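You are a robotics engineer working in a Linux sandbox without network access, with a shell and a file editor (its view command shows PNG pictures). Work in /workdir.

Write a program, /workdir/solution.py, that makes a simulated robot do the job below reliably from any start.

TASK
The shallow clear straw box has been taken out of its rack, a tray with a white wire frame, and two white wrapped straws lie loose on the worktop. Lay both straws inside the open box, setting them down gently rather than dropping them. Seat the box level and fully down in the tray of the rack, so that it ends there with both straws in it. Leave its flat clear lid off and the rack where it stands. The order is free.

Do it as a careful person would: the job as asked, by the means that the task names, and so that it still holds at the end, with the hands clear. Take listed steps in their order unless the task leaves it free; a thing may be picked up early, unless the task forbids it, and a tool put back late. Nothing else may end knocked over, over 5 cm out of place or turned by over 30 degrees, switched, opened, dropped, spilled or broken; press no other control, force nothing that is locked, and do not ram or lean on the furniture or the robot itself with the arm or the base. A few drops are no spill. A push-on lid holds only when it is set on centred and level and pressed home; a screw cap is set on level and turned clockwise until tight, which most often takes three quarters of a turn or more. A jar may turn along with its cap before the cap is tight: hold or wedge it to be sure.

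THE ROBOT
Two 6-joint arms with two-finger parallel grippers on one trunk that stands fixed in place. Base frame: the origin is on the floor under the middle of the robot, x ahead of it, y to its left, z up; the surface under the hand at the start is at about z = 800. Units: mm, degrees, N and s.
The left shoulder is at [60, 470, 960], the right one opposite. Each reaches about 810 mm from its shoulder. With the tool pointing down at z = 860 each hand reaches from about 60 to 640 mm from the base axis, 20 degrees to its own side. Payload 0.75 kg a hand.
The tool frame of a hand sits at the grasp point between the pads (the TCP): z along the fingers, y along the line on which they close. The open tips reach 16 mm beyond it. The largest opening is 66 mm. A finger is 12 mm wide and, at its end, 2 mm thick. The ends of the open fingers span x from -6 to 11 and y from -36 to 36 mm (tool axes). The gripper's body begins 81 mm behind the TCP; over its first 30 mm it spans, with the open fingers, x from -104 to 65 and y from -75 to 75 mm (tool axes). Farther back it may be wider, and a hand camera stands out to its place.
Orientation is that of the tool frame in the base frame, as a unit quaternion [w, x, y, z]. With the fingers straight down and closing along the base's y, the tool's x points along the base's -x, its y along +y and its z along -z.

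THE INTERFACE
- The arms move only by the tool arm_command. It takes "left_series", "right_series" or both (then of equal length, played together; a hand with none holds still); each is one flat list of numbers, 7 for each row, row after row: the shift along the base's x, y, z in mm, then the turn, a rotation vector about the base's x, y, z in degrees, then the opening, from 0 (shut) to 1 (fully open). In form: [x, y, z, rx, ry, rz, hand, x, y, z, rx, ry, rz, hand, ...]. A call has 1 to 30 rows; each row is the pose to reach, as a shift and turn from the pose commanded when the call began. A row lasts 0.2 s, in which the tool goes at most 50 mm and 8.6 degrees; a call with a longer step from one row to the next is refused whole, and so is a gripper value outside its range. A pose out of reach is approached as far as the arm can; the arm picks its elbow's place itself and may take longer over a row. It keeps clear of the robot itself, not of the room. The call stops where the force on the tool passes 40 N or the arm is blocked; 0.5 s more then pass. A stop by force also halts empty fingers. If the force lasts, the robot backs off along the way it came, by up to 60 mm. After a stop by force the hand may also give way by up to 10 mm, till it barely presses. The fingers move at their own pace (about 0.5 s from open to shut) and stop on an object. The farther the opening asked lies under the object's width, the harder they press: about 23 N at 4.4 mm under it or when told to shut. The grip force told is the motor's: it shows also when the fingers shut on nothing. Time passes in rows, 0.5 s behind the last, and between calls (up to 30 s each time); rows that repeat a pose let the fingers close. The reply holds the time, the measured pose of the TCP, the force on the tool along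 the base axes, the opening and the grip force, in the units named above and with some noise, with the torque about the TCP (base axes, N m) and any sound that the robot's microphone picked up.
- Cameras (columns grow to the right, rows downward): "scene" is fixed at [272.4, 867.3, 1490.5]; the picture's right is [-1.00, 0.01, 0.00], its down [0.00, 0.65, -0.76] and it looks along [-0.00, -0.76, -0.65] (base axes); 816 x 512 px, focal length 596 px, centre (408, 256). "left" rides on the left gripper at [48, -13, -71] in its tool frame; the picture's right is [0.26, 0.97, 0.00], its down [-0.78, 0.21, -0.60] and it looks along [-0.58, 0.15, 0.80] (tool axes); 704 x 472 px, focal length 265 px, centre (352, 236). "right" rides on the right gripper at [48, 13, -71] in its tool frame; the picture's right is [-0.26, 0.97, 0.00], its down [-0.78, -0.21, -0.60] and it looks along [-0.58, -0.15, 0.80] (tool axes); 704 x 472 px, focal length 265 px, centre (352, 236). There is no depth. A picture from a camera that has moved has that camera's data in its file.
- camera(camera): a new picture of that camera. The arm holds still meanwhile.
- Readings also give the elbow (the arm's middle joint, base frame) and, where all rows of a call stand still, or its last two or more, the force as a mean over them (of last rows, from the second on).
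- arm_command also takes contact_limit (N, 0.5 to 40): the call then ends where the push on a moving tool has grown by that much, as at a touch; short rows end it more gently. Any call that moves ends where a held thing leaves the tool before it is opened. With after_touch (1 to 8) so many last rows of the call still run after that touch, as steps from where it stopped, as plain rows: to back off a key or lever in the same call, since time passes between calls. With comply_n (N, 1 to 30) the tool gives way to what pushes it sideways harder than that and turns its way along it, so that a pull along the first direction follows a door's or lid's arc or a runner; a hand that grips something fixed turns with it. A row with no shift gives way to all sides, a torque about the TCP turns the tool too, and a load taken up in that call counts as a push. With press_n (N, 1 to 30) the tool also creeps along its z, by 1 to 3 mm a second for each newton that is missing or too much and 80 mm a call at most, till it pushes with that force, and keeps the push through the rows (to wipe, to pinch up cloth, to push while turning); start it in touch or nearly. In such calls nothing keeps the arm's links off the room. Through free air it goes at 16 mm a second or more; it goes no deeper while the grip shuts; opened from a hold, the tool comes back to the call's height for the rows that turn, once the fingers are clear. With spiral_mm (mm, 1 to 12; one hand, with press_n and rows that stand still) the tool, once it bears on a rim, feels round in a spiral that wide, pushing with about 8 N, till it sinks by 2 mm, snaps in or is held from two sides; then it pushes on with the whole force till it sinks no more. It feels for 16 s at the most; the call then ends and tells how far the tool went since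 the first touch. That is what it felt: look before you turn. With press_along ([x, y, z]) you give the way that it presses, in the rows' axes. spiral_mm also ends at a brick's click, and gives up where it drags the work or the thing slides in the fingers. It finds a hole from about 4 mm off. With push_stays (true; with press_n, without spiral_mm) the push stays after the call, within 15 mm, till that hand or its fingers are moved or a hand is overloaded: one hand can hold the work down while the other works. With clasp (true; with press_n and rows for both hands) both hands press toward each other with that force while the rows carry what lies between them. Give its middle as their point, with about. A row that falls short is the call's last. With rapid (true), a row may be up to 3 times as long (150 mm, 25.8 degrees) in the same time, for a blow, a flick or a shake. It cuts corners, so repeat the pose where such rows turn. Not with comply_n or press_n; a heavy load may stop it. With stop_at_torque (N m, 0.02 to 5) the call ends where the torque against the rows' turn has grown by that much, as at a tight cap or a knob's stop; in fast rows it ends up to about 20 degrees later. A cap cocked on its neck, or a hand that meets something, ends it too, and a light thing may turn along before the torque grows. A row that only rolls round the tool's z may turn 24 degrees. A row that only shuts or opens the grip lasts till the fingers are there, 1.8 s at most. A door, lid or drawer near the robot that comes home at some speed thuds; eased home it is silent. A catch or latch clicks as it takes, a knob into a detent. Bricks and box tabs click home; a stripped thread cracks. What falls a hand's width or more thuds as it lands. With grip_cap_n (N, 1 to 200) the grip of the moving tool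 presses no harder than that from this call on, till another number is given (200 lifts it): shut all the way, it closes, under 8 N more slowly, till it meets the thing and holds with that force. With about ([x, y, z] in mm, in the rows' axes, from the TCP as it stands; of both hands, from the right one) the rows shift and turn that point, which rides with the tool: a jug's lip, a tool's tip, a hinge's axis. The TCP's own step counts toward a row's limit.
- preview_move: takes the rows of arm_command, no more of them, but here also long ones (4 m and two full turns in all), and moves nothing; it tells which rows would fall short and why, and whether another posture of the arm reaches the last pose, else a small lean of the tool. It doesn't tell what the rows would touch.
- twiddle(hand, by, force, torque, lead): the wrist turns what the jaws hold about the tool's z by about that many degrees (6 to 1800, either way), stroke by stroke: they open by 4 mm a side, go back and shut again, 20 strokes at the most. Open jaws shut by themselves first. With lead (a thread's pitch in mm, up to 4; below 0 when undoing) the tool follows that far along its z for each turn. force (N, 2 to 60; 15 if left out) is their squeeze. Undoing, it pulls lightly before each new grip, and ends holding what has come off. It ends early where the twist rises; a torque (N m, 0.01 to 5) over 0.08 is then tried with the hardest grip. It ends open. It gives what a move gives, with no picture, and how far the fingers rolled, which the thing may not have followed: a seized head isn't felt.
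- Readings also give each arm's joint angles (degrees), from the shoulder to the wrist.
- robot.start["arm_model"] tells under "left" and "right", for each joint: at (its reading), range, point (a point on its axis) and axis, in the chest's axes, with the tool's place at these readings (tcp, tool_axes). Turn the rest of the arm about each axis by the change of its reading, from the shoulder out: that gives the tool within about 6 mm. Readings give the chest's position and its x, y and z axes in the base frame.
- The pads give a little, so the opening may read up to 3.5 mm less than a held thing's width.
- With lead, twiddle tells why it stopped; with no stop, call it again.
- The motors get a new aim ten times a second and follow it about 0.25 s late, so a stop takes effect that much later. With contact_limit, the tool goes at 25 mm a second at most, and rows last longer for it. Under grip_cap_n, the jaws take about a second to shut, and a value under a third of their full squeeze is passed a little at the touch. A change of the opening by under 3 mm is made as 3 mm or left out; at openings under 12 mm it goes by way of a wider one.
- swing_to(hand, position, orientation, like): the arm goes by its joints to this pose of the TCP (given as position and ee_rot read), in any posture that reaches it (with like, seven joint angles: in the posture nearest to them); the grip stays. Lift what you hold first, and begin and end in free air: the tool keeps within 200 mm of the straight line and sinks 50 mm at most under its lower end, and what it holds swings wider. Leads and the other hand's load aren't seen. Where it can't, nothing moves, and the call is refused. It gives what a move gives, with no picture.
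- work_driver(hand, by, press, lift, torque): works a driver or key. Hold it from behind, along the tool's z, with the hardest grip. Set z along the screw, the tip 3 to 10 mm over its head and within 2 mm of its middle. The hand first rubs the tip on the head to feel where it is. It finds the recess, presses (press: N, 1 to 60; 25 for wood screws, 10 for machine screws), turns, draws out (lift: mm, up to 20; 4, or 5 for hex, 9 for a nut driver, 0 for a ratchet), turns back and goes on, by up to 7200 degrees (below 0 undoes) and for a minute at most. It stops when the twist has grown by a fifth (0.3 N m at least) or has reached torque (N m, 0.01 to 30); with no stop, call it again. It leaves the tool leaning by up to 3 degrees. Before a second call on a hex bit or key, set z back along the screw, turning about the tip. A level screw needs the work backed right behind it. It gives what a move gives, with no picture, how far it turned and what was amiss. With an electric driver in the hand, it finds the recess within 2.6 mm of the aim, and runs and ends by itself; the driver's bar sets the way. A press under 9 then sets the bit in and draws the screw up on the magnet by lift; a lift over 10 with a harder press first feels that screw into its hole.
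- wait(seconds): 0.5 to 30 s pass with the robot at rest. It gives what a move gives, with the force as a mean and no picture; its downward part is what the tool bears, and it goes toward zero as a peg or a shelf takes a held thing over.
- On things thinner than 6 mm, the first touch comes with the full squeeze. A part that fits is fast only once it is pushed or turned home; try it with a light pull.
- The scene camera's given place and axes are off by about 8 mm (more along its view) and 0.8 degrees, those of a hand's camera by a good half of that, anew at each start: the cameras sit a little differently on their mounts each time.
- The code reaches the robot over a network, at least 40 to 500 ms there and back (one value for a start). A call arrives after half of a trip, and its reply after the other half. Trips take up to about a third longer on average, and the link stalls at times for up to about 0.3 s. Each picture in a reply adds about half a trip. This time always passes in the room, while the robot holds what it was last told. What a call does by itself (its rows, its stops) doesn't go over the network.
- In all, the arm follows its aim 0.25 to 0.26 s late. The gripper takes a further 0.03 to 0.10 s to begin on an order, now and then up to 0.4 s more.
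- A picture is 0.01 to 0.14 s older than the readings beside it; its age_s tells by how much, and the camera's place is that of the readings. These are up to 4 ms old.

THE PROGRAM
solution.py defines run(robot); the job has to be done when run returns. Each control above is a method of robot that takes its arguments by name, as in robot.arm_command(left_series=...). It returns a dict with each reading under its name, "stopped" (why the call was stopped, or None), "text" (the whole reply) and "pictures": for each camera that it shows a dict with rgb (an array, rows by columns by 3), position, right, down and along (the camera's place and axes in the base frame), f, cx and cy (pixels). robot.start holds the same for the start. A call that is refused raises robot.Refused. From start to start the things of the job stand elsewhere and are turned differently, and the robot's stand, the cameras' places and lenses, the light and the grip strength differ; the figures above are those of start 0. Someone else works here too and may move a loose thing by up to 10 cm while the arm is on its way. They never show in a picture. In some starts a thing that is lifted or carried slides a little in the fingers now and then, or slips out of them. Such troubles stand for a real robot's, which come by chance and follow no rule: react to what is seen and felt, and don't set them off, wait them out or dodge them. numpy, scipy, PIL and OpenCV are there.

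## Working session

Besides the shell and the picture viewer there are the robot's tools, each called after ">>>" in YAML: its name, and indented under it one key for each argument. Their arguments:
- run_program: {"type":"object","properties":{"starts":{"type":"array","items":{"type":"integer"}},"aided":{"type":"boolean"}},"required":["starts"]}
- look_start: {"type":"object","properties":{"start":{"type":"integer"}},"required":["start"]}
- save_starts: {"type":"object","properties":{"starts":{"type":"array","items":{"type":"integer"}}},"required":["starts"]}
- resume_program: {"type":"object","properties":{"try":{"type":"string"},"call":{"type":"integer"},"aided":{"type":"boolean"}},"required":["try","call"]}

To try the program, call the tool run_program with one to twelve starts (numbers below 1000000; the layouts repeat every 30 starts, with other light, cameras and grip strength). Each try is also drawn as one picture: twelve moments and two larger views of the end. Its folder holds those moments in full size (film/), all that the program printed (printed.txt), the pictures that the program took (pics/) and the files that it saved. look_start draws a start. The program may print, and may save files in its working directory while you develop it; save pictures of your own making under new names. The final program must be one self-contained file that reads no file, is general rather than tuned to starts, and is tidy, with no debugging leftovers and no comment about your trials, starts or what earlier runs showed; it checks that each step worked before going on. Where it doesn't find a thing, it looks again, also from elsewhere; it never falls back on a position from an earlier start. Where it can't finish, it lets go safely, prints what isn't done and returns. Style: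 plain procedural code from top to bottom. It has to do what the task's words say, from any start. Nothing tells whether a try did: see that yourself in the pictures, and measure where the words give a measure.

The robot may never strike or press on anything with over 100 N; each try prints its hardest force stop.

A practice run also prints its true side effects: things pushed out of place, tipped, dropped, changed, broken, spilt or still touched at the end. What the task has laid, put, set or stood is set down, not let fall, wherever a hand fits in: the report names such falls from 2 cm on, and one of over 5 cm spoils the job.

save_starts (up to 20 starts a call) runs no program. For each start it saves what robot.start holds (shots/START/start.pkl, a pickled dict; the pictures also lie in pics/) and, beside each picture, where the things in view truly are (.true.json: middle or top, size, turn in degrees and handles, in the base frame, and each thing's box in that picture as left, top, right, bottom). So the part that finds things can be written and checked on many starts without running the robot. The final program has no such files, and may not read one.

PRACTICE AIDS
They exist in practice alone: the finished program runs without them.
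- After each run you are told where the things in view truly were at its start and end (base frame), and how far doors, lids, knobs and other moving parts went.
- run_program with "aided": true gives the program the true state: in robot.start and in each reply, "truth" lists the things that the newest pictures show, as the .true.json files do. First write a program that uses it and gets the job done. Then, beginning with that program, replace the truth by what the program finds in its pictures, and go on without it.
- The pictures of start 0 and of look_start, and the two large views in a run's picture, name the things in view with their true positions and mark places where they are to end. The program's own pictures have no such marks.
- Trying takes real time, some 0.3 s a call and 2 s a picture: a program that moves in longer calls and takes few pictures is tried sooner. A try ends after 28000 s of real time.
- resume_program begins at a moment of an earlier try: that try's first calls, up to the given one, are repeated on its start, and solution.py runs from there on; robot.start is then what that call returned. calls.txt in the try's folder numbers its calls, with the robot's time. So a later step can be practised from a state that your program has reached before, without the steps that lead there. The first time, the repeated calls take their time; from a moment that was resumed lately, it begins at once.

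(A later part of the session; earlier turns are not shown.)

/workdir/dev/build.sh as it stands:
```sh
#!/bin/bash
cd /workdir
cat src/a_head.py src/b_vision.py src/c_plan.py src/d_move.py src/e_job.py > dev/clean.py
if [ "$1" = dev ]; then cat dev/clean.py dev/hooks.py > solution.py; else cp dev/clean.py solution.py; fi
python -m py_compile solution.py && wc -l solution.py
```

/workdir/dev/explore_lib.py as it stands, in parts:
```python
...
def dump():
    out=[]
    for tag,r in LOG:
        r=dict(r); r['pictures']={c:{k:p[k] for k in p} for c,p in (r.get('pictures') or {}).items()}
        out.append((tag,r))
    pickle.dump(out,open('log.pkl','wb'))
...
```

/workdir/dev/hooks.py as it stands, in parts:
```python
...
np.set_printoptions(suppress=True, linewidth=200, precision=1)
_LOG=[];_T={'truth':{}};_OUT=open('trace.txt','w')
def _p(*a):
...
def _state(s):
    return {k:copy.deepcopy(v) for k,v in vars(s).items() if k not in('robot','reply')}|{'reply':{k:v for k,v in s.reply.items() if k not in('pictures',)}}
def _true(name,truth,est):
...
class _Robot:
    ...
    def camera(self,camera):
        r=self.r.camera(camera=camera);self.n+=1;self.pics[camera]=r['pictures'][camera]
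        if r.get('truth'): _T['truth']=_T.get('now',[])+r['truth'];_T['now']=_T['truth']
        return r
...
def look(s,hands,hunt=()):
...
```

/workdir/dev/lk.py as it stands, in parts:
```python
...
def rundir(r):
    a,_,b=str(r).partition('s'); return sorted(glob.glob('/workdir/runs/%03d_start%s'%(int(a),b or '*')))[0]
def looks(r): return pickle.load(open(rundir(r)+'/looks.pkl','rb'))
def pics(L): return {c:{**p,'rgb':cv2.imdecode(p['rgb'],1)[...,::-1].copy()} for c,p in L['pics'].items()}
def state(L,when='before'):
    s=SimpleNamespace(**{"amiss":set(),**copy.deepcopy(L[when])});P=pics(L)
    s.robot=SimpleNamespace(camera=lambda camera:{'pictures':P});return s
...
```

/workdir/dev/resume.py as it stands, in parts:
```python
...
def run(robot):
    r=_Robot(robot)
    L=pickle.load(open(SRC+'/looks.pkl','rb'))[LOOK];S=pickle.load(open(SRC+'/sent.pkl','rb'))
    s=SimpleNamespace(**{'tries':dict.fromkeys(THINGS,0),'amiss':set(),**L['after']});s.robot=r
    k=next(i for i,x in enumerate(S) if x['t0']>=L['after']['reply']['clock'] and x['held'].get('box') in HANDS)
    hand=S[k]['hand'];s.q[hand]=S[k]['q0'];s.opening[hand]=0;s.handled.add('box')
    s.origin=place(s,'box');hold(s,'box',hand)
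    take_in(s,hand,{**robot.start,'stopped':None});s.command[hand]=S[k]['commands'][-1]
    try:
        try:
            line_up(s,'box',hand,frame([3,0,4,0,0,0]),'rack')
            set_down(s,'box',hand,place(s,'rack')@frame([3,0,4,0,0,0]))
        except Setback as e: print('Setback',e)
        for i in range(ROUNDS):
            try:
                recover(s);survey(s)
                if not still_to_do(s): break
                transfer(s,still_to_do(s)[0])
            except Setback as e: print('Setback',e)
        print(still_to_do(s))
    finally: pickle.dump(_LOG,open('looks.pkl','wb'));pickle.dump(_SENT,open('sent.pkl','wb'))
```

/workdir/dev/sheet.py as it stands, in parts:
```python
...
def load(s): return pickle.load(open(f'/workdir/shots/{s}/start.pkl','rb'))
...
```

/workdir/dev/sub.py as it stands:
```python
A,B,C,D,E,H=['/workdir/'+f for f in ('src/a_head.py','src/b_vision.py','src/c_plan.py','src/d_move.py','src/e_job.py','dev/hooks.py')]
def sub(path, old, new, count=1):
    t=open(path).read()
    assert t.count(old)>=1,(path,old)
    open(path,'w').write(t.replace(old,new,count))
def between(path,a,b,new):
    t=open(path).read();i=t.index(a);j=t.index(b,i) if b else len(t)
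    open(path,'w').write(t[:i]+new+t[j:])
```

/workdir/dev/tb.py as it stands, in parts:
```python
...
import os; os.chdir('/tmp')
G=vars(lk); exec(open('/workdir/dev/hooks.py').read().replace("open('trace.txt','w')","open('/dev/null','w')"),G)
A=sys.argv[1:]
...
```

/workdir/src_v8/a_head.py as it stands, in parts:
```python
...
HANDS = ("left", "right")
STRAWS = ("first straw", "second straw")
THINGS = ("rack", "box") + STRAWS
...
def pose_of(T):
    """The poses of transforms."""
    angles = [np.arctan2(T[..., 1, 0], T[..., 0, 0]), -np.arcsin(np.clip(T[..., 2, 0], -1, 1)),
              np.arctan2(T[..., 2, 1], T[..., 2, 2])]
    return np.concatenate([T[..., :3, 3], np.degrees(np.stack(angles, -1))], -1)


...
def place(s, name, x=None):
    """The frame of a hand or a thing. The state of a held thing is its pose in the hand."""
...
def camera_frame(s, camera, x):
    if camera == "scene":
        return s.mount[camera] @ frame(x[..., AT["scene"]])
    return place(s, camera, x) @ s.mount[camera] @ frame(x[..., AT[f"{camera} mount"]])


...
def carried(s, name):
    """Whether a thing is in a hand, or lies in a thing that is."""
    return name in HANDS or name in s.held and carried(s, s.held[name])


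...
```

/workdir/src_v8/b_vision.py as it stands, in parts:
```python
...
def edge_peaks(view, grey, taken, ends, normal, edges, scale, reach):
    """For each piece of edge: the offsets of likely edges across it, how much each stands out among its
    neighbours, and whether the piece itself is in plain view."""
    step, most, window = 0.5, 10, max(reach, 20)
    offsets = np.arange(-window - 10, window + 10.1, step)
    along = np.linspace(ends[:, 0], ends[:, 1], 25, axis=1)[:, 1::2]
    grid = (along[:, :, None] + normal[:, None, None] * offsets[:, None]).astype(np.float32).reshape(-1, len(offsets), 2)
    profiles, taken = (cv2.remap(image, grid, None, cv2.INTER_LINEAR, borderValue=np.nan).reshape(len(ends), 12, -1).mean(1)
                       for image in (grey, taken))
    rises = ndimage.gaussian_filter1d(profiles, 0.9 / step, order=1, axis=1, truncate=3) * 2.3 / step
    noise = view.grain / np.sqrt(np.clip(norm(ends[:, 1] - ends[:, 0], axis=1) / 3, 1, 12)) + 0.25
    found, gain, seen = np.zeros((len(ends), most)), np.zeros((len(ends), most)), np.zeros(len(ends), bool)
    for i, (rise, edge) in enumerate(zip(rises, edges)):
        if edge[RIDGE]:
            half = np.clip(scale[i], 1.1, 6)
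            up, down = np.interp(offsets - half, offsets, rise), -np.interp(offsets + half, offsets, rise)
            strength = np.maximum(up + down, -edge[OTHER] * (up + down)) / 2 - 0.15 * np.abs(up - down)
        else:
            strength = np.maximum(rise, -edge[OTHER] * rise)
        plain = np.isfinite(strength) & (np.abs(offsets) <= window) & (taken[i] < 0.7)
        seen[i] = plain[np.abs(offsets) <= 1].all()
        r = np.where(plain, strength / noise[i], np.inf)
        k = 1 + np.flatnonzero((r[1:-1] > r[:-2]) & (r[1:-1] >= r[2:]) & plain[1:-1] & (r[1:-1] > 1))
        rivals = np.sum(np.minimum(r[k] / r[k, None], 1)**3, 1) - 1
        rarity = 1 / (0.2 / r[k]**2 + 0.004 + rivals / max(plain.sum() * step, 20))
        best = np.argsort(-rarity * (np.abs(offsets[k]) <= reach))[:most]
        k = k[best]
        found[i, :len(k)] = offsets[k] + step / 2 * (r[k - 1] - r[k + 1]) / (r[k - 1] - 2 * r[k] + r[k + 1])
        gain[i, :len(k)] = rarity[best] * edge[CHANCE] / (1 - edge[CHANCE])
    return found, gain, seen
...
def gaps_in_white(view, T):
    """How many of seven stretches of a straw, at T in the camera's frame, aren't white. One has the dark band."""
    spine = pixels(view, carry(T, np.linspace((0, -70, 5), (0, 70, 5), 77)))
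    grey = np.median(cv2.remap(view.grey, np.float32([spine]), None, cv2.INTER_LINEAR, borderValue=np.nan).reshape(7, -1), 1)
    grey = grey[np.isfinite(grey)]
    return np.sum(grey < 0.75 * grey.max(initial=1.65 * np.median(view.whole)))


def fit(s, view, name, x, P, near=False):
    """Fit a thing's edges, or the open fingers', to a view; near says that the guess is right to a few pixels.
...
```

```bash
cd /workdir && for s in 42 45 53 55; do echo == $s; cat runs/071_start$s/printed.txt | head -8; done; for s in 53 55; do echo == $s; grep -E 'LOOK|(left|right) t-?[0-9]' runs/071_start$s/trace.txt | grep -B1 -E '^ +(first|second)' | grep -v '^--' | cut -c1-150 | head -40; done
```

```text
== 42
Setback: the second straw is no longer where it was
Setback: the box has slid in the fingers
Both straws lie in the box, and the box is seated.
== 45
Setback: the first straw is no longer where it was
Both straws lie in the box, and the box is seated.
== 53
Setback: the first straw does not get over its place
Setback: the box has slid in the fingers
Both straws lie in the box, and the box is seated.
== 55
Setback: the second straw does not get over its place
Setback: the left arm was stopped: stopped in row 9 (left hand): the held thing left the tool; the commanded pose is now the measured one
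Both straws lie in the box, and the box is seated.
== 53
#36 LOOK 3 ['scene', 'left', 'right'] hunt ['box'] 4.9s
     first  --- [458.3  82.6 853.6  73.3  -0.3   0.1] left t15/0.7 ERR [-1.7  1.6 -0.4  0.3  1. ]
#41 LOOK 4 ['scene', 'left', 'right'] hunt [] 1.0s
     first  --- [457.1  79.  852.5  73.1   0.3  -0.3] left t13/0.7 ERR [-1.9  1.   0.5  0.1  2. ]
#45 LOOK 5 ['scene', 'left', 'right'] hunt [] 1.0s
     first  --- [456.8  79.  852.6  73.    0.3  -0.3] left t7/0.7 ERR [-2.2  1.   0.6  0.   2. ]
#49 LOOK 6 ['scene', 'left', 'right'] hunt [] 1.0s
     first  --- [456.6  79.  852.7  73.    0.4  -0.4] left t3/0.7 ERR [-2.4  1.   0.7  0.   2. ]
#53 LOOK 7 ['scene', 'left', 'right'] hunt [] 1.1s
     first  --- [456.6  79.  852.7  73.    0.5  -0.4] left t7/0.7 ERR [-1.4  1.   0.7  0.   2. ]
#57 LOOK 8 ['scene', 'left', 'right'] hunt [] 1.3s
     first  --- [456.3  78.9 852.9  73.    0.5  -0.4] left t4/0.7 ERR [-1.7  0.9  0.9  0.   2. ]
#123 LOOK 13 ['scene', 'left', 'right'] hunt ['box'] 5.8s
     first  --- [456.7  81.4 853.1  72.9  -0.2   0.7] left t3/0.6 ERR [-0.3  1.4  2.1 -0.1  1. ]
#128 LOOK 14 ['scene', 'left', 'right'] hunt [] 1.3s
     first  --- [457.1  80.  852.4  72.9  -0.   -0.3] left t-2/0.4 ERR [ 0.   1.   2.4 -0.1  2. ]
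#132 LOOK 15 ['scene', 'left', 'right'] hunt [] 1.3s
     first  --r [459.1  79.1 851.7  72.3  -0.1  -2.7] left t21/0.5 ERR [ 2.   0.2  0.7 -0.7  2. ]
#189 LOOK 20 ['scene', 'left', 'right'] hunt ['box'] 6.8s
     second s-r [ 459.5   52.5  853.7 -107.6    0.1    0.2] left t42/0.5 ERR [ 0.5  1.5  0.7 -0.6  1. ]
== 55
#41 LOOK 4 ['scene', 'left', 'right'] hunt ['box'] 5.4s
     first  --- [ 432.8   72.   851.9 -107.9    0.5    0.2] left t6/0.4 ERR [ 1.8 -3.  -0.1  0.1  1. ]
#45 LOOK 5 ['scene', 'left', 'right'] hunt [] 1.2s
     first  --r [ 433.9   71.8  852.6 -106.9    0.5   -0.2] left t16/0.5 ERR [ 2.9 -3.2 -0.4  1.1  1. ]
#99 LOOK 10 ['scene', 'left', 'right'] hunt ['box'] 7.3s
     second --- [ 433.2   41.3  852.3 -108.2    1.1    0. ] left t8/0.4 ERR [ 1.2 -3.8 -0.7 -0.2  0. ]
#105 LOOK 11 ['scene', 'left', 'right'] hunt [] 2.6s
     second --- [ 434.9   43.2  852.5 -108.1    0.5    0.2] left t7/0.4 ERR [ 0.8 -3.8 -0.5 -0.1  1. ]
#109 LOOK 12 ['scene', 'left', 'right'] hunt [] 2.5s
     second --- [ 434.4   42.9  852.6 -108.2    0.6    0.2] left t-6/0.8 ERR [ 0.4 -4.1 -0.4 -0.2  1. ]
#113 LOOK 13 ['scene', 'left', 'right'] hunt [] 2.5s
     second --- [ 434.1   42.5  853.  -108.2    0.7    0.2] left t0/0.9 ERR [ 0.1 -4.5 -1.  -0.2  1. ]
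#117 LOOK 14 ['scene', 'left', 'right'] hunt [] 2.4s
     second --- [ 434.3   42.3  853.6 -108.3    0.7    0.2] left t0/0.8 ERR [ 0.2 -4.8 -0.4 -0.3  1. ]
#122 LOOK 15 ['scene', 'left', 'right'] hunt [] 1.8s
     second --- [ 434.4   42.7  853.1 -108.2    0.4    0. ] left t2/0.9 ERR [ 0.4 -4.3 -0.9 -1.2  1. ]
#186 LOOK 19 ['scene', 'left', 'right'] hunt ['box'] 6.8s
     second --- [ 436.7   42.1  853.8 -108.1    0.7    0.2] left t7/0.4 ERR [ 0.7 -4.9 -0.2 -0.1  1. ]
#191 LOOK 20 ['scene', 'left', 'right'] hunt [] 2.0s
     second --- [ 434.5   41.7  851.  -108.     0.3   -0.2] left t9/0.4 ERR [ 0.5 -5.3  0.  -1.   1. ]
#195 LOOK 21 ['scene', 'left', 'right'] hunt [] 1.9s
     second --- [ 434.7   41.7  851.3 -108.     0.4   -0.2] left t8/0.4 ERR [ 0.7 -5.3  0.3 -1.   1. ]
```

```bash
cd /workdir && export OMP_NUM_THREADS=1 OPENBLAS_NUM_THREADS=1 && python dev/lk.py 71s53:5 71s55:13
```

```text
(no output)
```

View /workdir/dev/v.png

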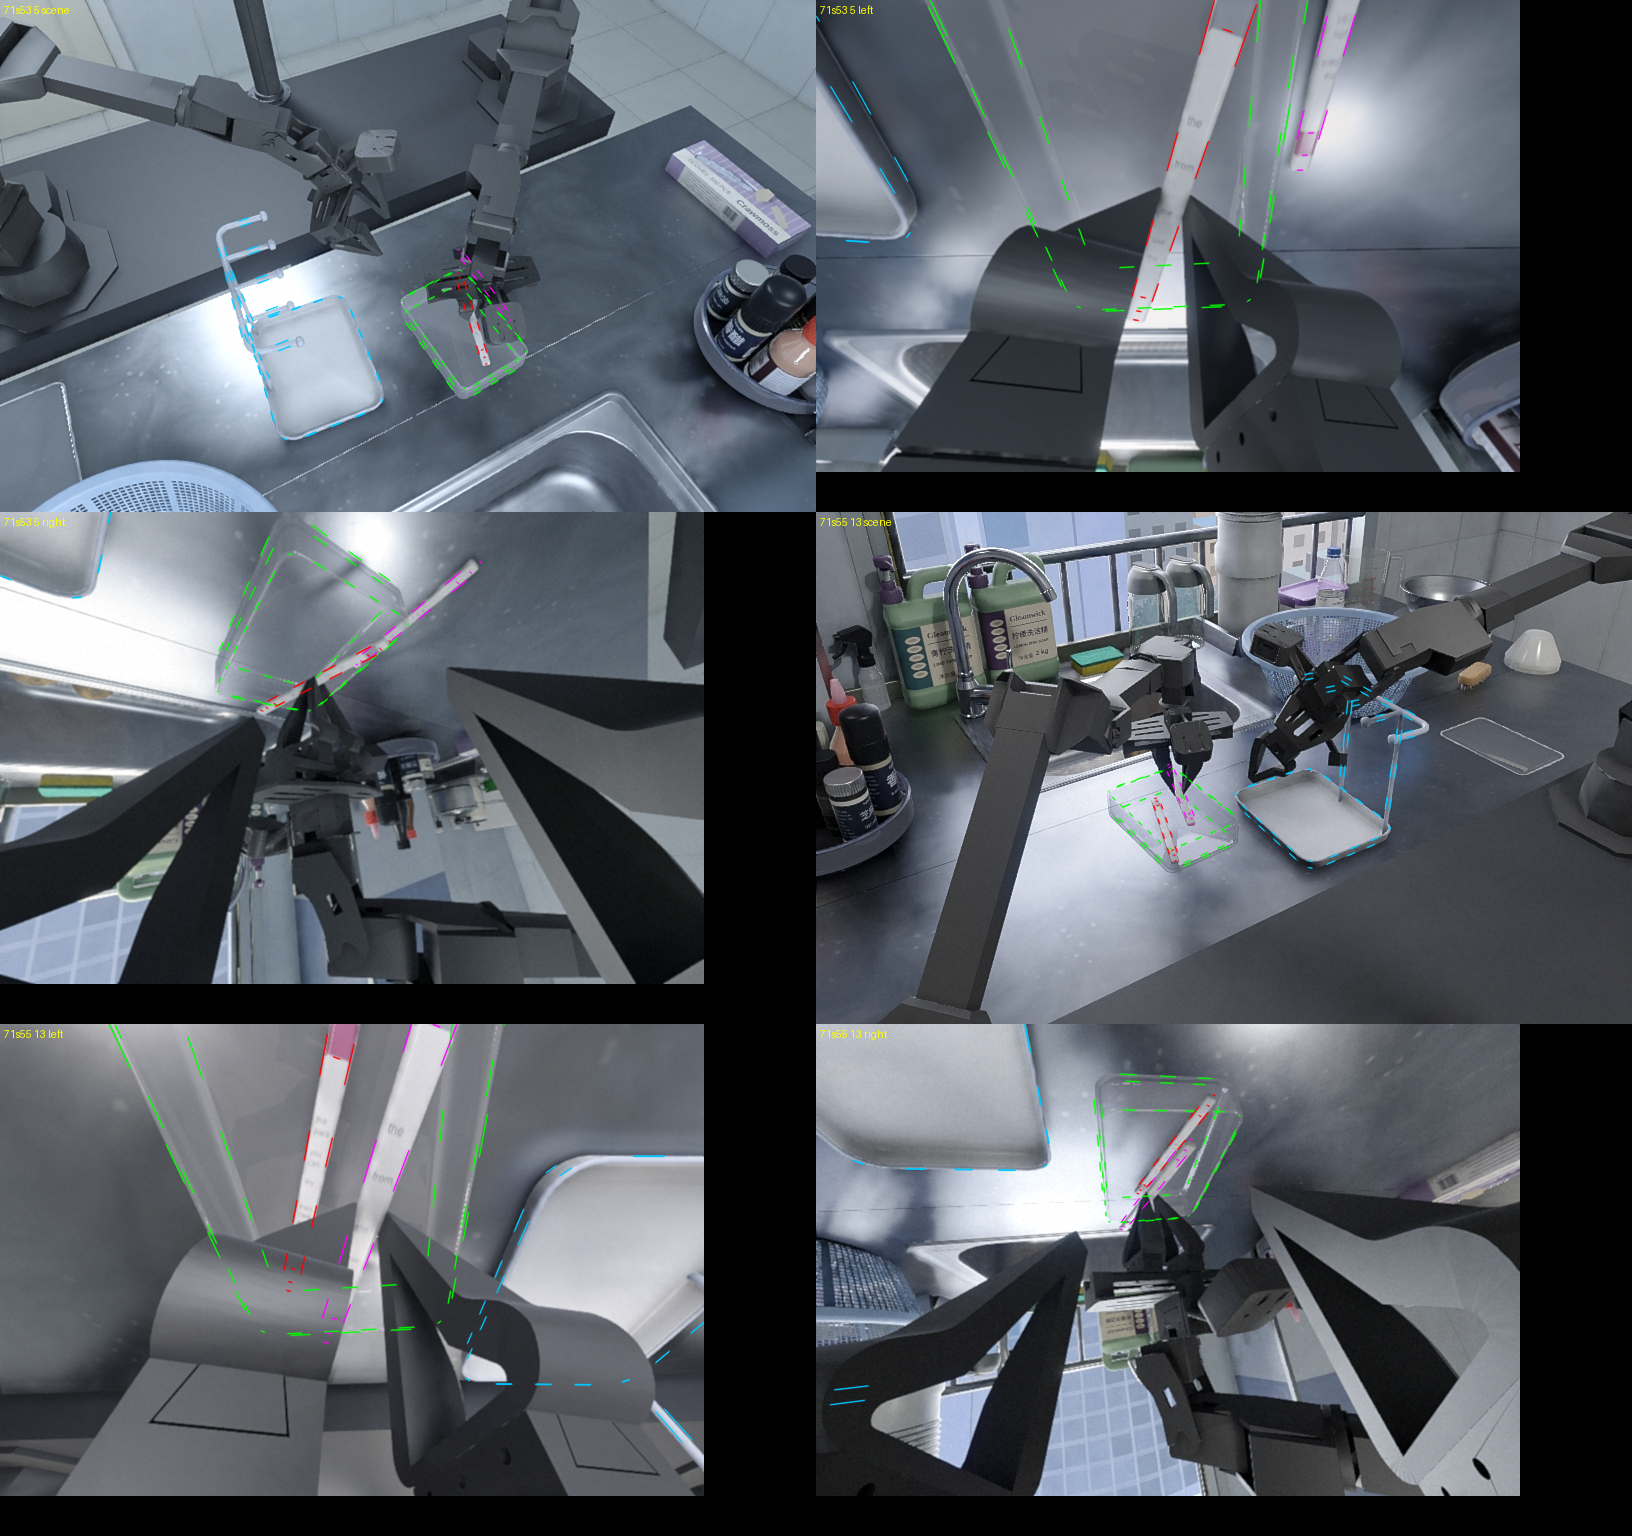

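```bash
cd /workdir && export OMP_NUM_THREADS=1 OPENBLAS_NUM_THREADS=1 && cat > dev/ts.py <<'EOF'
"""per-view scores of held straws in all looks of runs: ts.py RUN..."""
import sys; sys.path.insert(0,'/workdir/dev')
import lk; from lk import *
import os; os.chdir('/tmp')
G=vars(lk); exec(open('/workdir/dev/hooks.py').read().replace("open('trace.txt','w')","open('/dev/null','w')"),G)
t0=G['track']
def tr(s,views,name):
    r=t0(s,views,name)
    if name in STRAWS and s.held.get(name) in HANDS:
        out=[]
        for v in views:
            f=fit(s,v,name,s.x,s.P)
            g=gaps_in_white(v,inv(camera_frame(s,v.camera,f.x))@place(s,name,f.x))
            out.append('%s%s %3d/%.1f g%d'%(v.camera[0],'*' if v.camera==s.held[name] else ' ',f.score,f.share,g))
        print(TAG,' | '.join(out),'=> %3d/%.1f'%(r.score,r.share),'SEEN' if r.by and r.score>28*r.share else 'amiss' if r.share>.6 else '-',G['_true'](name,G['_T']['truth'],pose_of(place(s,name,r.x))))
    return r
G['track']=tr
for run in sys.argv[1:]:
  LL=looks(run)
  for i,L in enumerate(LL):
    if not any(L['before']['held'].get(n) in HANDS for n in STRAWS): continue
    s=state(L);P=pics(L);TAG='%s %2d'%(run,i)
    s.robot=G['_Robot'](SimpleNamespace(start=None,Refused=None,camera=lambda camera:{'pictures':P,'truth':L['truth']}))
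    G['look'](s,[c for c in L['cameras'] if c!='scene'],[])
EOF
python dev/ts.py 71s53 71s55 71s11 71s42 71s45 71s49 71s51 71s54
```

```text
71s53  3 s    2/0.1 g0 | l*   1/0.1 g0 | r   11/0.7 g2 =>  15/0.7 amiss [-1.4  0.6 -4.5  0.6  1. ]
71s53  4 s    2/0.1 g0 | l*   0/0.1 g0 | r    8/0.7 g2 =>  13/0.7 amiss [-0.4  0.7 -3.3  0.9  2. ]
71s53  5 s    2/0.1 g0 | l*  -1/0.1 g0 | r    5/0.7 g0 =>   7/0.7 amiss [-2.3  1.   0.6  0.   2. ]
71s53  6 s    1/0.1 g0 | l*  -2/0.3 g0 | r    4/0.7 g0 =>   3/0.7 amiss [-2.2  1.   0.6  0.   2. ]
71s53  7 s    1/0.1 g0 | l*   0/0.1 g0 | r    7/0.7 g0 =>   7/0.7 amiss [-1.5  1.   0.7  0.   2. ]
71s53  8 s    2/0.3 g0 | l*  -3/0.3 g0 | r    5/0.7 g0 =>   4/0.7 amiss [-1.4  1.   0.9  0.   2. ]
71s53 13 s    3/0.1 g0 | l*   0/0.1 g0 | r    0/0.6 g0 =>   3/0.6 amiss [-0.5  1.3  2.  -0.1  1. ]
71s53 14 s    2/0.1 g0 | l*   0/0.1 g0 | r   -5/0.4 g0 =>  -2/0.4 - [-0.1  1.   2.4 -0.1  2. ]
71s53 15 s    2/0.1 g0 | l*   0/0.3 g0 | r   17/0.5 g0 =>  21/0.5 SEEN [ 2.   0.1  0.7 -0.7  2. ]
71s53 20 s   16/0.5 g0 | l*   6/0.1 g0 | r   17/0.5 g0 =>  42/0.5 SEEN [ 0.5  1.5  0.7 -0.6  1. ]
71s55  4 s    4/0.4 g0 | l*   0/0.0 g0 | r    1/0.4 g0 =>   6/0.4 - [ 2.  -2.7  0.2  0.1  1. ]
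71s55  5 s    4/0.4 g0 | l*   0/0.0 g0 | r   10/0.5 g1 =>  16/0.5 SEEN [ 3.  -3.1 -0.1  1.1  1. ]
71s55 10 s    4/0.4 g0 | l*   0/0.0 g0 | r    4/0.4 g0 =>   8/0.4 - [ 1.2 -3.8 -0.7 -0.2  0. ]
71s55 11 s    4/0.4 g0 | l*   0/0.0 g0 | r    2/0.4 g0 =>   7/0.4 - [ 0.8 -3.8 -0.5 -0.1  1. ]
71s55 12 s    3/0.4 g0 | l*   0/0.0 g0 | r  -10/0.8 g0 =>  -6/0.8 amiss [ 0.4 -4.1 -0.4 -0.2  1. ]
71s55 13 s    5/0.4 g0 | l*  -1/0.0 g0 | r   -3/0.9 g0 =>   0/0.9 amiss [ 0.1 -4.5 -1.  -0.2  1. ]
71s55 14 s    5/0.5 g0 | l*  -1/0.0 g0 | r   -3/0.8 g0 =>   0/0.8 amiss [ 0.2 -4.8 -0.4 -0.3  1. ]
71s55 15 s    4/0.4 g0 | l*  -2/0.1 g0 | r    0/0.9 g0 =>   2/0.9 amiss [ 0.4 -4.3 -0.9 -1.2  1. ]
71s55 19 s    2/0.4 g0 | l*   0/0.1 g0 | r    4/0.4 g0 =>   7/0.4 - [ 0.7 -4.9 -0.2 -0.1  1. ]
71s55 20 s    5/0.4 g0 | l*   0/0.1 g0 | r    3/0.4 g0 =>   9/0.4 - [ 0.5 -5.3  0.  -1.   1. ]
71s55 21 s    5/0.4 g0 | l*   0/0.1 g0 | r    3/0.4 g0 =>   8/0.4 - [ 0.7 -5.3  0.3 -1.   1. ]
71s11  3 s   10/0.6 g1 | l*   4/0.1 g1 | r  -19/0.6 g0 =>  24/0.6 SEEN [ 0.7 -1.6 -1.2 -0.4  0. ]
71s11  8 s   14/0.6 g1 | l*   0/0.1 g1 | r   17/0.7 g0 =>  32/0.7 SEEN [ 1.2  0.7  0.6 -0.1  0. ]
71s42  3 s   13/0.4 g1 | l*  -2/0.4 g1 | r   13/0.6 g1 =>  34/0.6 SEEN [-1.   1.8 -1.  -0.6  1. ]
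71s42 11 s    7/0.4 g0 | l*   8/0.3 g1 | r    2/0.4 g1 =>  19/0.4 SEEN [-0.6  2.6 -1.6 -0.5  0. ]
71s45  6 s   14/0.4 g0 | l*   3/0.4 g1 | r   13/0.4 g0 =>  39/0.4 SEEN [ 0.9  3.9  0.8 -0.4  1. ]
71s45 11 s   11/0.4 g0 | l*   7/0.2 g1 | r    9/0.5 g0 =>  33/0.4 SEEN [ 2.3  3.   2.5 -0.4  2. ]
71s49  3 s   11/0.4 g1 | l*  -4/0.1 g2 | r   10/0.7 g0 =>  15/0.7 amiss [-1.6 -3.9 -2.1  2.5  0. ]
71s49  4 s    9/0.4 g1 | l*  -3/0.2 g1 | r  -22/0.9 g0 =>  12/0.4 SEEN [ 4.8 -1.4  2.5  0.8  0. ]
71s49  9 s    8/0.4 g0 | l*  -4/0.2 g0 | r  -14/0.6 g0 =>  21/0.4 SEEN [ 4.1 -2.  -0.7 -0.3  0. ]
71s51  3 s    6/0.4 g0 | l*  -1/0.5 g1 | r   18/0.7 g1 =>  33/0.7 SEEN [-1.2 -2.  -0.6  0.1  1. ]
71s51  8 s    9/0.4 g0 | l*  -2/0.3 g1 | r   11/0.7 g1 =>  28/0.7 SEEN [-0.2 -1.5 -1.7  0.3  1. ]
71s54  3 s    9/0.4 g0 | l*   4/0.4 g1 | r   16/0.7 g1 =>  31/0.7 SEEN [ 2.3 -0.6 -0.1  0.3  1. ]
71s54  8 s    4/0.4 g0 | l*  -9/0.3 g1 | r   22/0.7 g0 =>  32/0.7 SEEN [ 1.7  0.3 -0.6 -0.3  1. ]
```

```bash
cd /workdir && export OMP_NUM_THREADS=1 OPENBLAS_NUM_THREADS=1 && cat > dev/allrp.py <<'EOF'
"""replay all looks of runs with a source folder: allrp.py SRC OUT RUN..."""
import sys,pickle,glob,copy,time,os
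src,out=sys.argv[1:3]
exec(''.join(open('/workdir/%s/%s.py'%(src,f)).read() for f in ('a_head','b_vision','c_plan','d_move','e_job')))
os.chdir('/tmp')
exec(open('/workdir/dev/hooks.py').read().replace("open('trace.txt','w')","open('/dev/null','w')"))
R={}
for r in sys.argv[3:]:
    a,_,b=r.partition('s');d=sorted(glob.glob('/workdir/runs/%03d_start%s'%(int(a),b)))[0]
    for i,L in enumerate(pickle.load(open(d+'/looks.pkl','rb'))):
        s=SimpleNamespace(**{"amiss":set(),**copy.deepcopy(L['before'])})
        P={c:{**p,'rgb':cv2.imdecode(p['rgb'],1)[...,::-1].copy()} for c,p in L['pics'].items()}
        s.robot=_Robot(SimpleNamespace(start=None,Refused=None,camera=lambda camera:{'pictures':P,'truth':L['truth']}))
        t=time.process_time();seen=look(s,[c for c in L['cameras'] if c!='scene'],L['hunt']);_LOG.clear()
        for n in THINGS:
            R[r,i,n]=dict(known=n in s.known,amiss=n in s.amiss,by=seen.get(n,set()),held=s.held.get(n),carried=carried(s,n),fits=' '.join(_T['fits'].get(n,[])),
                err=_true(n,L['truth'],pose_of(place(s,n))) if n in s.known else None,t=time.process_time()-t)
    pickle.dump(R,open(out,'wb'))
EOF
python - <<'EOF'
import sys; sys.path.insert(0,'dev')
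from sub import *
between(B,'    profiles, taken = (cv2.remap','    found, gain, seen = np.zeros','''    profiles, taken = (cv2.remap(image, grid, None, cv2.INTER_LINEAR, borderValue=np.nan).reshape(len(ends), 12, -1)
                       for image in (grey, taken))
    rises = np.gradient(profiles, axis=2)
    shown = np.isfinite(rises)                          # a piece counts if half of its length is in view
    counts = np.where(shown.sum(1) >= 6, shown.sum(1), np.nan)
    rises, taken = (np.where(shown, values, 0).sum(1) / counts for values in (rises, taken))
    rises = ndimage.gaussian_filter1d(rises, 0.85 / step, axis=1, truncate=3) * 2.3 / step
    noises = view.grain / np.sqrt(np.clip(norm(ends[:, 1] - ends[:, 0], axis=1)[:, None] * counts / 36, 1, 12)) + 0.25
''')
sub(B,'strength / noise[i]','strength / noises[i]')
EOF
RUNS="71s11 71s42 71s45 71s49 71s51 71s53 71s54 71s55"
(python dev/allrp.py src_v8 /tmp/old.pkl $RUNS &  python dev/allrp.py src /tmp/new.pkl $RUNS; wait) 2>&1 | tail; echo done
```

```text
Still running in the background as job /tmp/bash_jobs.1000/3c61c9de42fd (pid 12775).
```

```bash
cd /workdir && cat > dev/cmp.py <<'EOF'
import sys,pickle,numpy as np
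np.set_printoptions(suppress=True,linewidth=200,precision=1)
a,b=(pickle.load(open(f,'rb')) for f in sys.argv[1:3])
keys=[k for k in a if k in b]
for kind in ('rack','box','straw'):
  for car in (False,True):
    ks=[k for k in keys if k[2].endswith(kind) and a[k]['carried']==car]
    if not ks: continue
    for lab,R in (('old',a),('new',b)):
        E=np.array([R[k]['err'] for k in ks if R[k]['err'] is not None]);d=np.linalg.norm(E[:,:3],axis=1)
        print(kind,'carried' if car else 'lying',lab,len(ks),'seen',sum(bool(R[k]['by']) for k in ks),'cams %.2f'%np.mean([len(R[k]['by']) for k in ks]),'amiss',sum(R[k]['amiss'] for k in ks),'unknown',sum(not R[k]['known'] for k in ks),'err',np.percentile(d,[50,90,99]),'z',np.percentile(abs(E[:,2]),[50,90,99]),'yaw',np.percentile(abs(E[:,3]),[50,90,99]))
for k in keys:
    e,f=a[k]['err'],b[k]['err']
    if (e is None)!=(f is None) or e is not None and np.linalg.norm((e-f)[:4])>5 or a[k]['amiss']!=b[k]['amiss']:
        print(k,a[k]['held'],'|',a[k]['fits'],'A'*a[k]['amiss'],e,'|',b[k]['fits'],'A'*b[k]['amiss'],f)
print('time',[round(sum(R[k]['t'] for k in keys)/4) for R in (a,b)])
EOF
sleep 420; python dev/cmp.py /tmp/old.pkl /tmp/new.pkl
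```

```text
rack lying old 128 seen 128 cams 2.27 amiss 0 unknown 0 err [2.6 4.6 4.8] z [0.5 1.5 1.6] yaw [0.1 0.3 0.4]
rack lying new 128 seen 128 cams 2.41 amiss 0 unknown 0 err [2.5 4.6 4.9] z [0.5 1.5 1.6] yaw [0.1 0.3 0.5]
box lying old 74 seen 74 cams 2.23 amiss 0 unknown 0 err [2.5 4.4 8.6] z [0.3 0.9 5.5] yaw [0.4 0.8 1.1]
box lying new 74 seen 74 cams 2.24 amiss 0 unknown 0 err [2.5 4.4 4.8] z [0.3 1.1 2.1] yaw [0.4 0.8 1.1]
box carried old 54 seen 54 cams 1.89 amiss 0 unknown 0 err [ 3.1  4.7 11.1] z [ 0.7  2.5 10.2] yaw [0.4 1.  1.6]
box carried new 54 seen 54 cams 2.39 amiss 0 unknown 0 err [2.7 4.2 4.8] z [0.7 2.1 2.6] yaw [0.3 0.8 1.5]
straw lying old 139 seen 137 cams 1.98 amiss 1 unknown 0 err [ 2.3  5.  44.7] z [0.2 0.7 9.7] yaw [0.3 0.7 2.1]
straw lying new 139 seen 138 cams 2.05 amiss 0 unknown 0 err [2.3 4.9 6. ] z [0.2 0.7 1.8] yaw [0.3 0.7 1.7]
straw carried old 117 seen 109 cams 1.44 amiss 2 unknown 0 err [ 3.2  6.1 16.3] z [ 0.7  2.4 14.5] yaw [0.5 1.3 2.5]
straw carried new 117 seen 114 cams 2.03 amiss 0 unknown 0 err [3.2 5.  7.5] z [0.7 1.9 2.2] yaw [0.4 1.4 2.4]
('71s11', 30, 'second straw') box | t40/0.6  [ 0.4  0.4  1.9 -0.2  0. ] | t36/0.6  [-7.1 -2.3  2.1 -0.3  0. ]
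('71s42', 23, 'second straw') box | t1/0.2  [ 0.   0.6 -0.1  1.3  1. ] | t6/0.4  [-0.2  2.6 -0.3  6.1  1. ]
('71s42', 25, 'first straw') box | t26/0.6  [-4.1  4.5 -0.8  1.2  1. ] | t46/0.8  [-0.7  0.8  0.6 -0.2  1. ]
('71s42', 28, 'box') right | t100/0.8  [  3.5  -0.8 -16.3  -1.3   1. ] | t132/0.8  [-3.8  1.9 -0.5 -0.1  1. ]
('71s42', 28, 'first straw') box | t41/0.9  [  5.1  -5.1 -16.2   2.3   1. ] | t54/0.6  [-3.2  3.6 -0.1 -0.3  1. ]
('71s42', 28, 'second straw') box | t35/0.7  [ -2.6   0.5 -17.2   1.5   1. ] | t49/0.6  [-1.5  1.9 -0.5 -0.5  1. ]
('71s42', 29, 'box') None | t111/0.9 | t161/0.9 [111 19 -21]  [ -6.1   6.7 -14.7  -0.6   0. ] | t111/0.9 | t157/0.9 [209 16]  [ 1.2  1.4 -2.3 -0.7  0. ]
('71s42', 29, 'first straw') box | t39/0.8 | t40/0.8 []  [ -7.6   4.6 -14.3   0.4   0. ] | t39/0.8 | t39/0.8 t73/0.8 [74 70]  [ 0.6  0.6 -1.8 -0.1  0. ]
('71s42', 29, 'second straw') box | t35/0.8 | t56/0.9 []  [-14.1   9.1 -14.8   0.2   0. ] | t35/0.8 | t56/0.9 t69/0.9 [82 70 43]  [ 0.8  0.5 -1.6 -0.1  0. ]
('71s42', 33, 'first straw') box | t44/0.6  [ 8.3 -3.3  0.5  0.8  1. ] | t58/0.8  [ 3.3 -0.4 -1.2  0.3  1. ]
('71s45', 2, 'first straw') None | t-52/0.6 | t-110/0.9 [17 16] A [-23.7 -53.3  -0.2  -2.8   0. ] | t-54/0.8 | t-113/0.9 [34]  [ 3.7  2.8  0.  -2.   0. ]
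('71s49', 3, 'first straw') left | t15/0.7 A [ 3.9 -1.8 -0.4  0.4  0. ] | t45/0.7  [ 4.3 -2.4  1.2  1.4  0. ]
('71s49', 16, 'second straw') box | t11/0.6  [-0.8 -1.2  0.2  1.1  0. ] | t36/0.7  [11.6 -4.7 -0.5 -1.5  0. ]
('71s49', 23, 'first straw') box | t31/0.9  [ 7.8 -2.6  5.4  0.7  0. ] | t49/0.8  [ 5.  -1.5  1.4 -0.5  0. ]
('71s49', 23, 'second straw') box | t22/0.9 A [ 7.7 -5.4  4.2  0.7  0. ] | t42/0.9  [ 5.6 -2.6  1.9 -1.1  0. ]
('71s49', 24, 'first straw') box | t27/0.9  [ 7.  -5.5  4.9  0.6  0. ] | t40/0.8  [ 4.1 -1.4  1.2 -1.7  0. ]
time [899, 928]
```

```bash
cd /workdir && for i in $(seq 56); do [ -f /tmp/bash_jobs.1000/3c61c9de42fd/rc ] && break; sleep 10; done; python dev/cmp.py /tmp/old.pkl /tmp/new.pkl | grep -v -E "71s(11|42|45|49)" | cut -c1-200
```

```text
rack lying old 273 seen 273 cams 2.30 amiss 0 unknown 0 err [2.4 4.3 4.7] z [0.3 1.3 1.6] yaw [0.2 0.4 0.6]
rack lying new 273 seen 273 cams 2.42 amiss 0 unknown 0 err [2.4 4.3 4.8] z [0.2 1.3 1.6] yaw [0.2 0.4 0.6]
box lying old 168 seen 168 cams 2.34 amiss 0 unknown 0 err [ 3.2  6.  14.5] z [0.4 1.5 6.5] yaw [0.4 1.3 2.2]
box lying new 168 seen 168 cams 2.34 amiss 0 unknown 0 err [ 3.1  6.  10.7] z [0.4 1.5 2.2] yaw [0.4 1.2 2.2]
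box carried old 105 seen 105 cams 1.97 amiss 0 unknown 0 err [ 3.2  6.1 16.4] z [ 0.9  4.5 15.9] yaw [0.5 1.3 2.4]
box carried new 105 seen 105 cams 2.53 amiss 0 unknown 0 err [2.9 4.8 7.2] z [0.8 2.3 4. ] yaw [0.4 1.2 2.5]
straw lying old 302 seen 297 cams 1.98 amiss 2 unknown 1 err [ 2.7  5.  24.2] z [ 0.3  1.2 14.3] yaw [0.3 0.8 1.5]
straw lying new 302 seen 296 cams 2.07 amiss 2 unknown 2 err [ 2.7  4.9 12.7] z [0.3 1.2 2.3] yaw [0.3 0.8 1.5]
straw carried old 244 seen 210 cams 1.34 amiss 16 unknown 0 err [ 3.2  7.7 17.1] z [ 0.8  3.8 15.5] yaw [0.5 1.5 2.5]
straw carried new 244 seen 237 cams 2.04 amiss 3 unknown 0 err [ 2.9  5.5 14.2] z [0.7 2.2 4. ] yaw [0.5 1.5 2.4]
('71s51', 19, 'first straw') box | t24/0.3  [-1.5 -2.9  0.9  0.   1. ] | t23/0.4  [ 7.1 -4.5  2.2 10.1  1. ]
('71s51', 21, 'box') right | t69/0.7  [ 3.  -3.7  5.1  0.5  7. ] | t100/0.6  [-0.2 -4.1 -1.8  0.6  7. ]
('71s51', 21, 'first straw') box | t5/0.5  [ 5.  -8.8  5.2 -1.5  7. ] | t26/0.6  [ 0.4 -9.2 -2.6 -0.   7. ]
('71s51', 21, 'second straw') box | t37/0.6  [  1.6 -14.7   5.    1.2   7. ] | t56/0.6  [  1.2 -10.7  -0.9   0.6   7. ]
('71s51', 22, 'box') right | t90/0.6  [ 1.8 -3.6  6.5  0.1  7. ] | t118/0.7  [ 7.6 -6.   4.  -0.4  7. ]
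('71s51', 22, 'second straw') box | t38/0.5  [  4.7 -12.7   4.2  -1.1   7. ] | t58/0.6  [  7.4 -18.3   2.3  -1.5   7. ]
('71s51', 23, 'box') right | t64/0.7  [ 1.7 -0.9  5.8  0.5  7. ] | t107/0.6  [-2.5  2.4  1.1 -0.5  7. ]
('71s51', 23, 'first straw') box | t37/0.6  [ 0.4  2.5  7.2 -1.7  7. ] | t33/0.6  [-10.3  11.6  -0.3  -1.    7. ]
('71s51', 23, 'second straw') box | t27/0.4  [  8.3 -13.6   4.8  -2.4   7. ] | t48/0.4  [-1.  -1.7  1.2  0.2  7. ]
('71s51', 24, 'box') right | t48/0.5  [ 3.3 -2.4  4.5 -0.3  7. ] | t74/0.5  [-2.2  5.8  1.1 -2.3  7. ]
('71s51', 24, 'first straw') box | t37/0.5  [-6.8  7.3  5.  -0.5  7. ] | t44/0.4  [-1.5 -1.5  0.9 -1.   7. ]
('71s51', 25, 'first straw') box | t17/0.4  [-8.3  7.1 -0.5 -0.9  7. ] | t31/0.5  [-15.    4.6  -0.9  -0.7   7. ]
('71s53', 3, 'first straw') left | t15/0.7 A [-1.7  1.6 -0.4  0.3  1. ] | t46/0.7  [-0.6  1.7 -0.1  0.3  1. ]
('71s53', 4, 'first straw') left | t13/0.7 A [-1.9  1.   0.5  0.1  2. ] | t30/0.9  [-1.7  1.2 -1.9  0.6  2. ]
('71s53', 5, 'first straw') left | t7/0.7 A [-2.2  1.   0.6  0.   2. ] | t41/0.7  [ 0.4 -0.3  1.9 -0.4  2. ]
('71s53', 6, 'first straw') left | t3/0.7 A [-2.4  1.   0.7  0.   2. ] | t39/0.7  [-1.   0.4  2.3 -0.2  2. ]
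('71s53', 7, 'first straw') left | t7/0.7 A [-1.4  1.   0.7  0.   2. ] | t41/0.7  [ 1.5 -0.8  3.1 -1.   2. ]
('71s53', 8, 'first straw') left | t4/0.7 A [-1.7  0.9  0.9  0.   2. ] | t38/0.9  [ 0.8  0.2  2.1 -0.1  2. ]
('71s53', 13, 'first straw') left | t3/0.6 A [-0.3  1.4  2.1 -0.1  1. ] | t35/0.6  [-0.   1.2  2.1 -0.   1. ]
('71s53', 36, 'box') right | t73/0.9  [ -0.9   4.4 -16.7   1.    1. ] | t101/0.9  [ 0.4  2.7 -0.4 -0.   1. ]
('71s53', 36, 'first straw') box | t40/0.9  [-13.1   3.3 -16.2   0.9   1. ] | t50/0.9  [-0.3  1.2 -0.   0.1  1. ]
('71s53', 36, 'second straw') box | t13/0.3  [ -2.    4.8 -14.6   1.9   1. ] | t36/0.6  [ 0.2  1.5 -0.  -0.1  1. ]
('71s53', 40, 'box') right | t105/0.9  [ 3.1  4.5 -4.9 -1.   1. ] | t137/0.9  [ 1.8  2.3 -0.2  0.1  1. ]
('71s53', 40, 'second straw') box | t13/0.3  [ 7.9  4.5 -5.  -0.3  1. ] | t31/0.4  [ 3.5  3.3 -0.5  0.4  1. ]
('71s53', 41, 'first straw') box | t26/0.6  [ 0.5  2.9 -6.5 -1.   0. ] | t43/0.8  [ 1.7  1.9 -1.5  0.7  0. ]
('71s53', 42, 'box') right | t77/0.5  [ 6.4  3.4 -5.9 -0.7  1. ] | t111/0.6  [ 3.7  2.  -0.3 -0.4  1. ]
('71s53', 42, 'first straw') box | t20/0.5  [ 1.   2.7 -7.  -1.7  1. ] | t42/0.6  [ 1.1  2.  -0.6  0.5  1. ]
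('71s53', 42, 'second straw') box | t22/0.4  [ 9.6  0.5 -6.6  0.8  1. ] | t37/0.5  [ 9.1  0.4 -1.2  0.5  1. ]
('71s53', 43, 'second straw') box | t22/0.4  [ 9.5 -0.6 -6.8 -0.3  1. ] | t41/0.6  [ 3.1  2.  -3.8 -0.1  1. ]
('71s54', 20, 'second straw') box | t21/0.8 A [3.9 2.  2.8 0.4 0. ] | t23/0.8  [3.9 2.  2.8 0.5 0. ]
('71s55', 0, 'box') None | [67 32] | t118/1.0 [120 65 41]  [  6.6 -11.4   0.   -0.1   0. ] | [67] | t123/1.0 [122 121 64]  [  9.8 -15.5   0.   -0.3   0. ]
('71s55', 0, 'first straw') None | [25] | t20/1.0 [28 10]  [-49.  -15.6   0.1   0.7   0. ] | [25] | t22/1.0 [20 11] A [ 8.5 -9.4  0.1  0.5  0. ]
('71s55', 1, 'first straw') None | t0/1.0 | t20/1.0 [49]  [ 4.2 -3.  -0.8  0.7  0. ] | t0/1.0 | t15/1.0 [47 45]  [-3.7 -2.5  0.1  0.   0. ]
('71s55', 1, 'second straw') None | [18 18] | [22]  [ 5.  -3.7  0.  -0.1  0. ] | [18 18] | [20 17]  None
('71s55', 13, 'second straw') left | t0/0.9 A [ 0.1 -4.5 -1.  -0.2  1. ] | t21/0.6  [-0.2 -4.2 -1.7 -0.6  1. ]
('71s55', 14, 'second straw') left | t0/0.8 A [ 0.2 -4.8 -0.4 -0.3  1. ] | t23/0.6  [-0.1 -4.4 -1.  -0.6  1. ]
('71s55', 15, 'second straw') left | t2/0.9 A [ 0.4 -4.3 -0.9 -1.2  1. ] | t22/0.8  [ 0.1 -3.9 -1.5 -1.5  1. ]
time [1760, 1819]
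```

```bash
cd /workdir && dev/build.sh dev
```

```text
1445 solution.py
```

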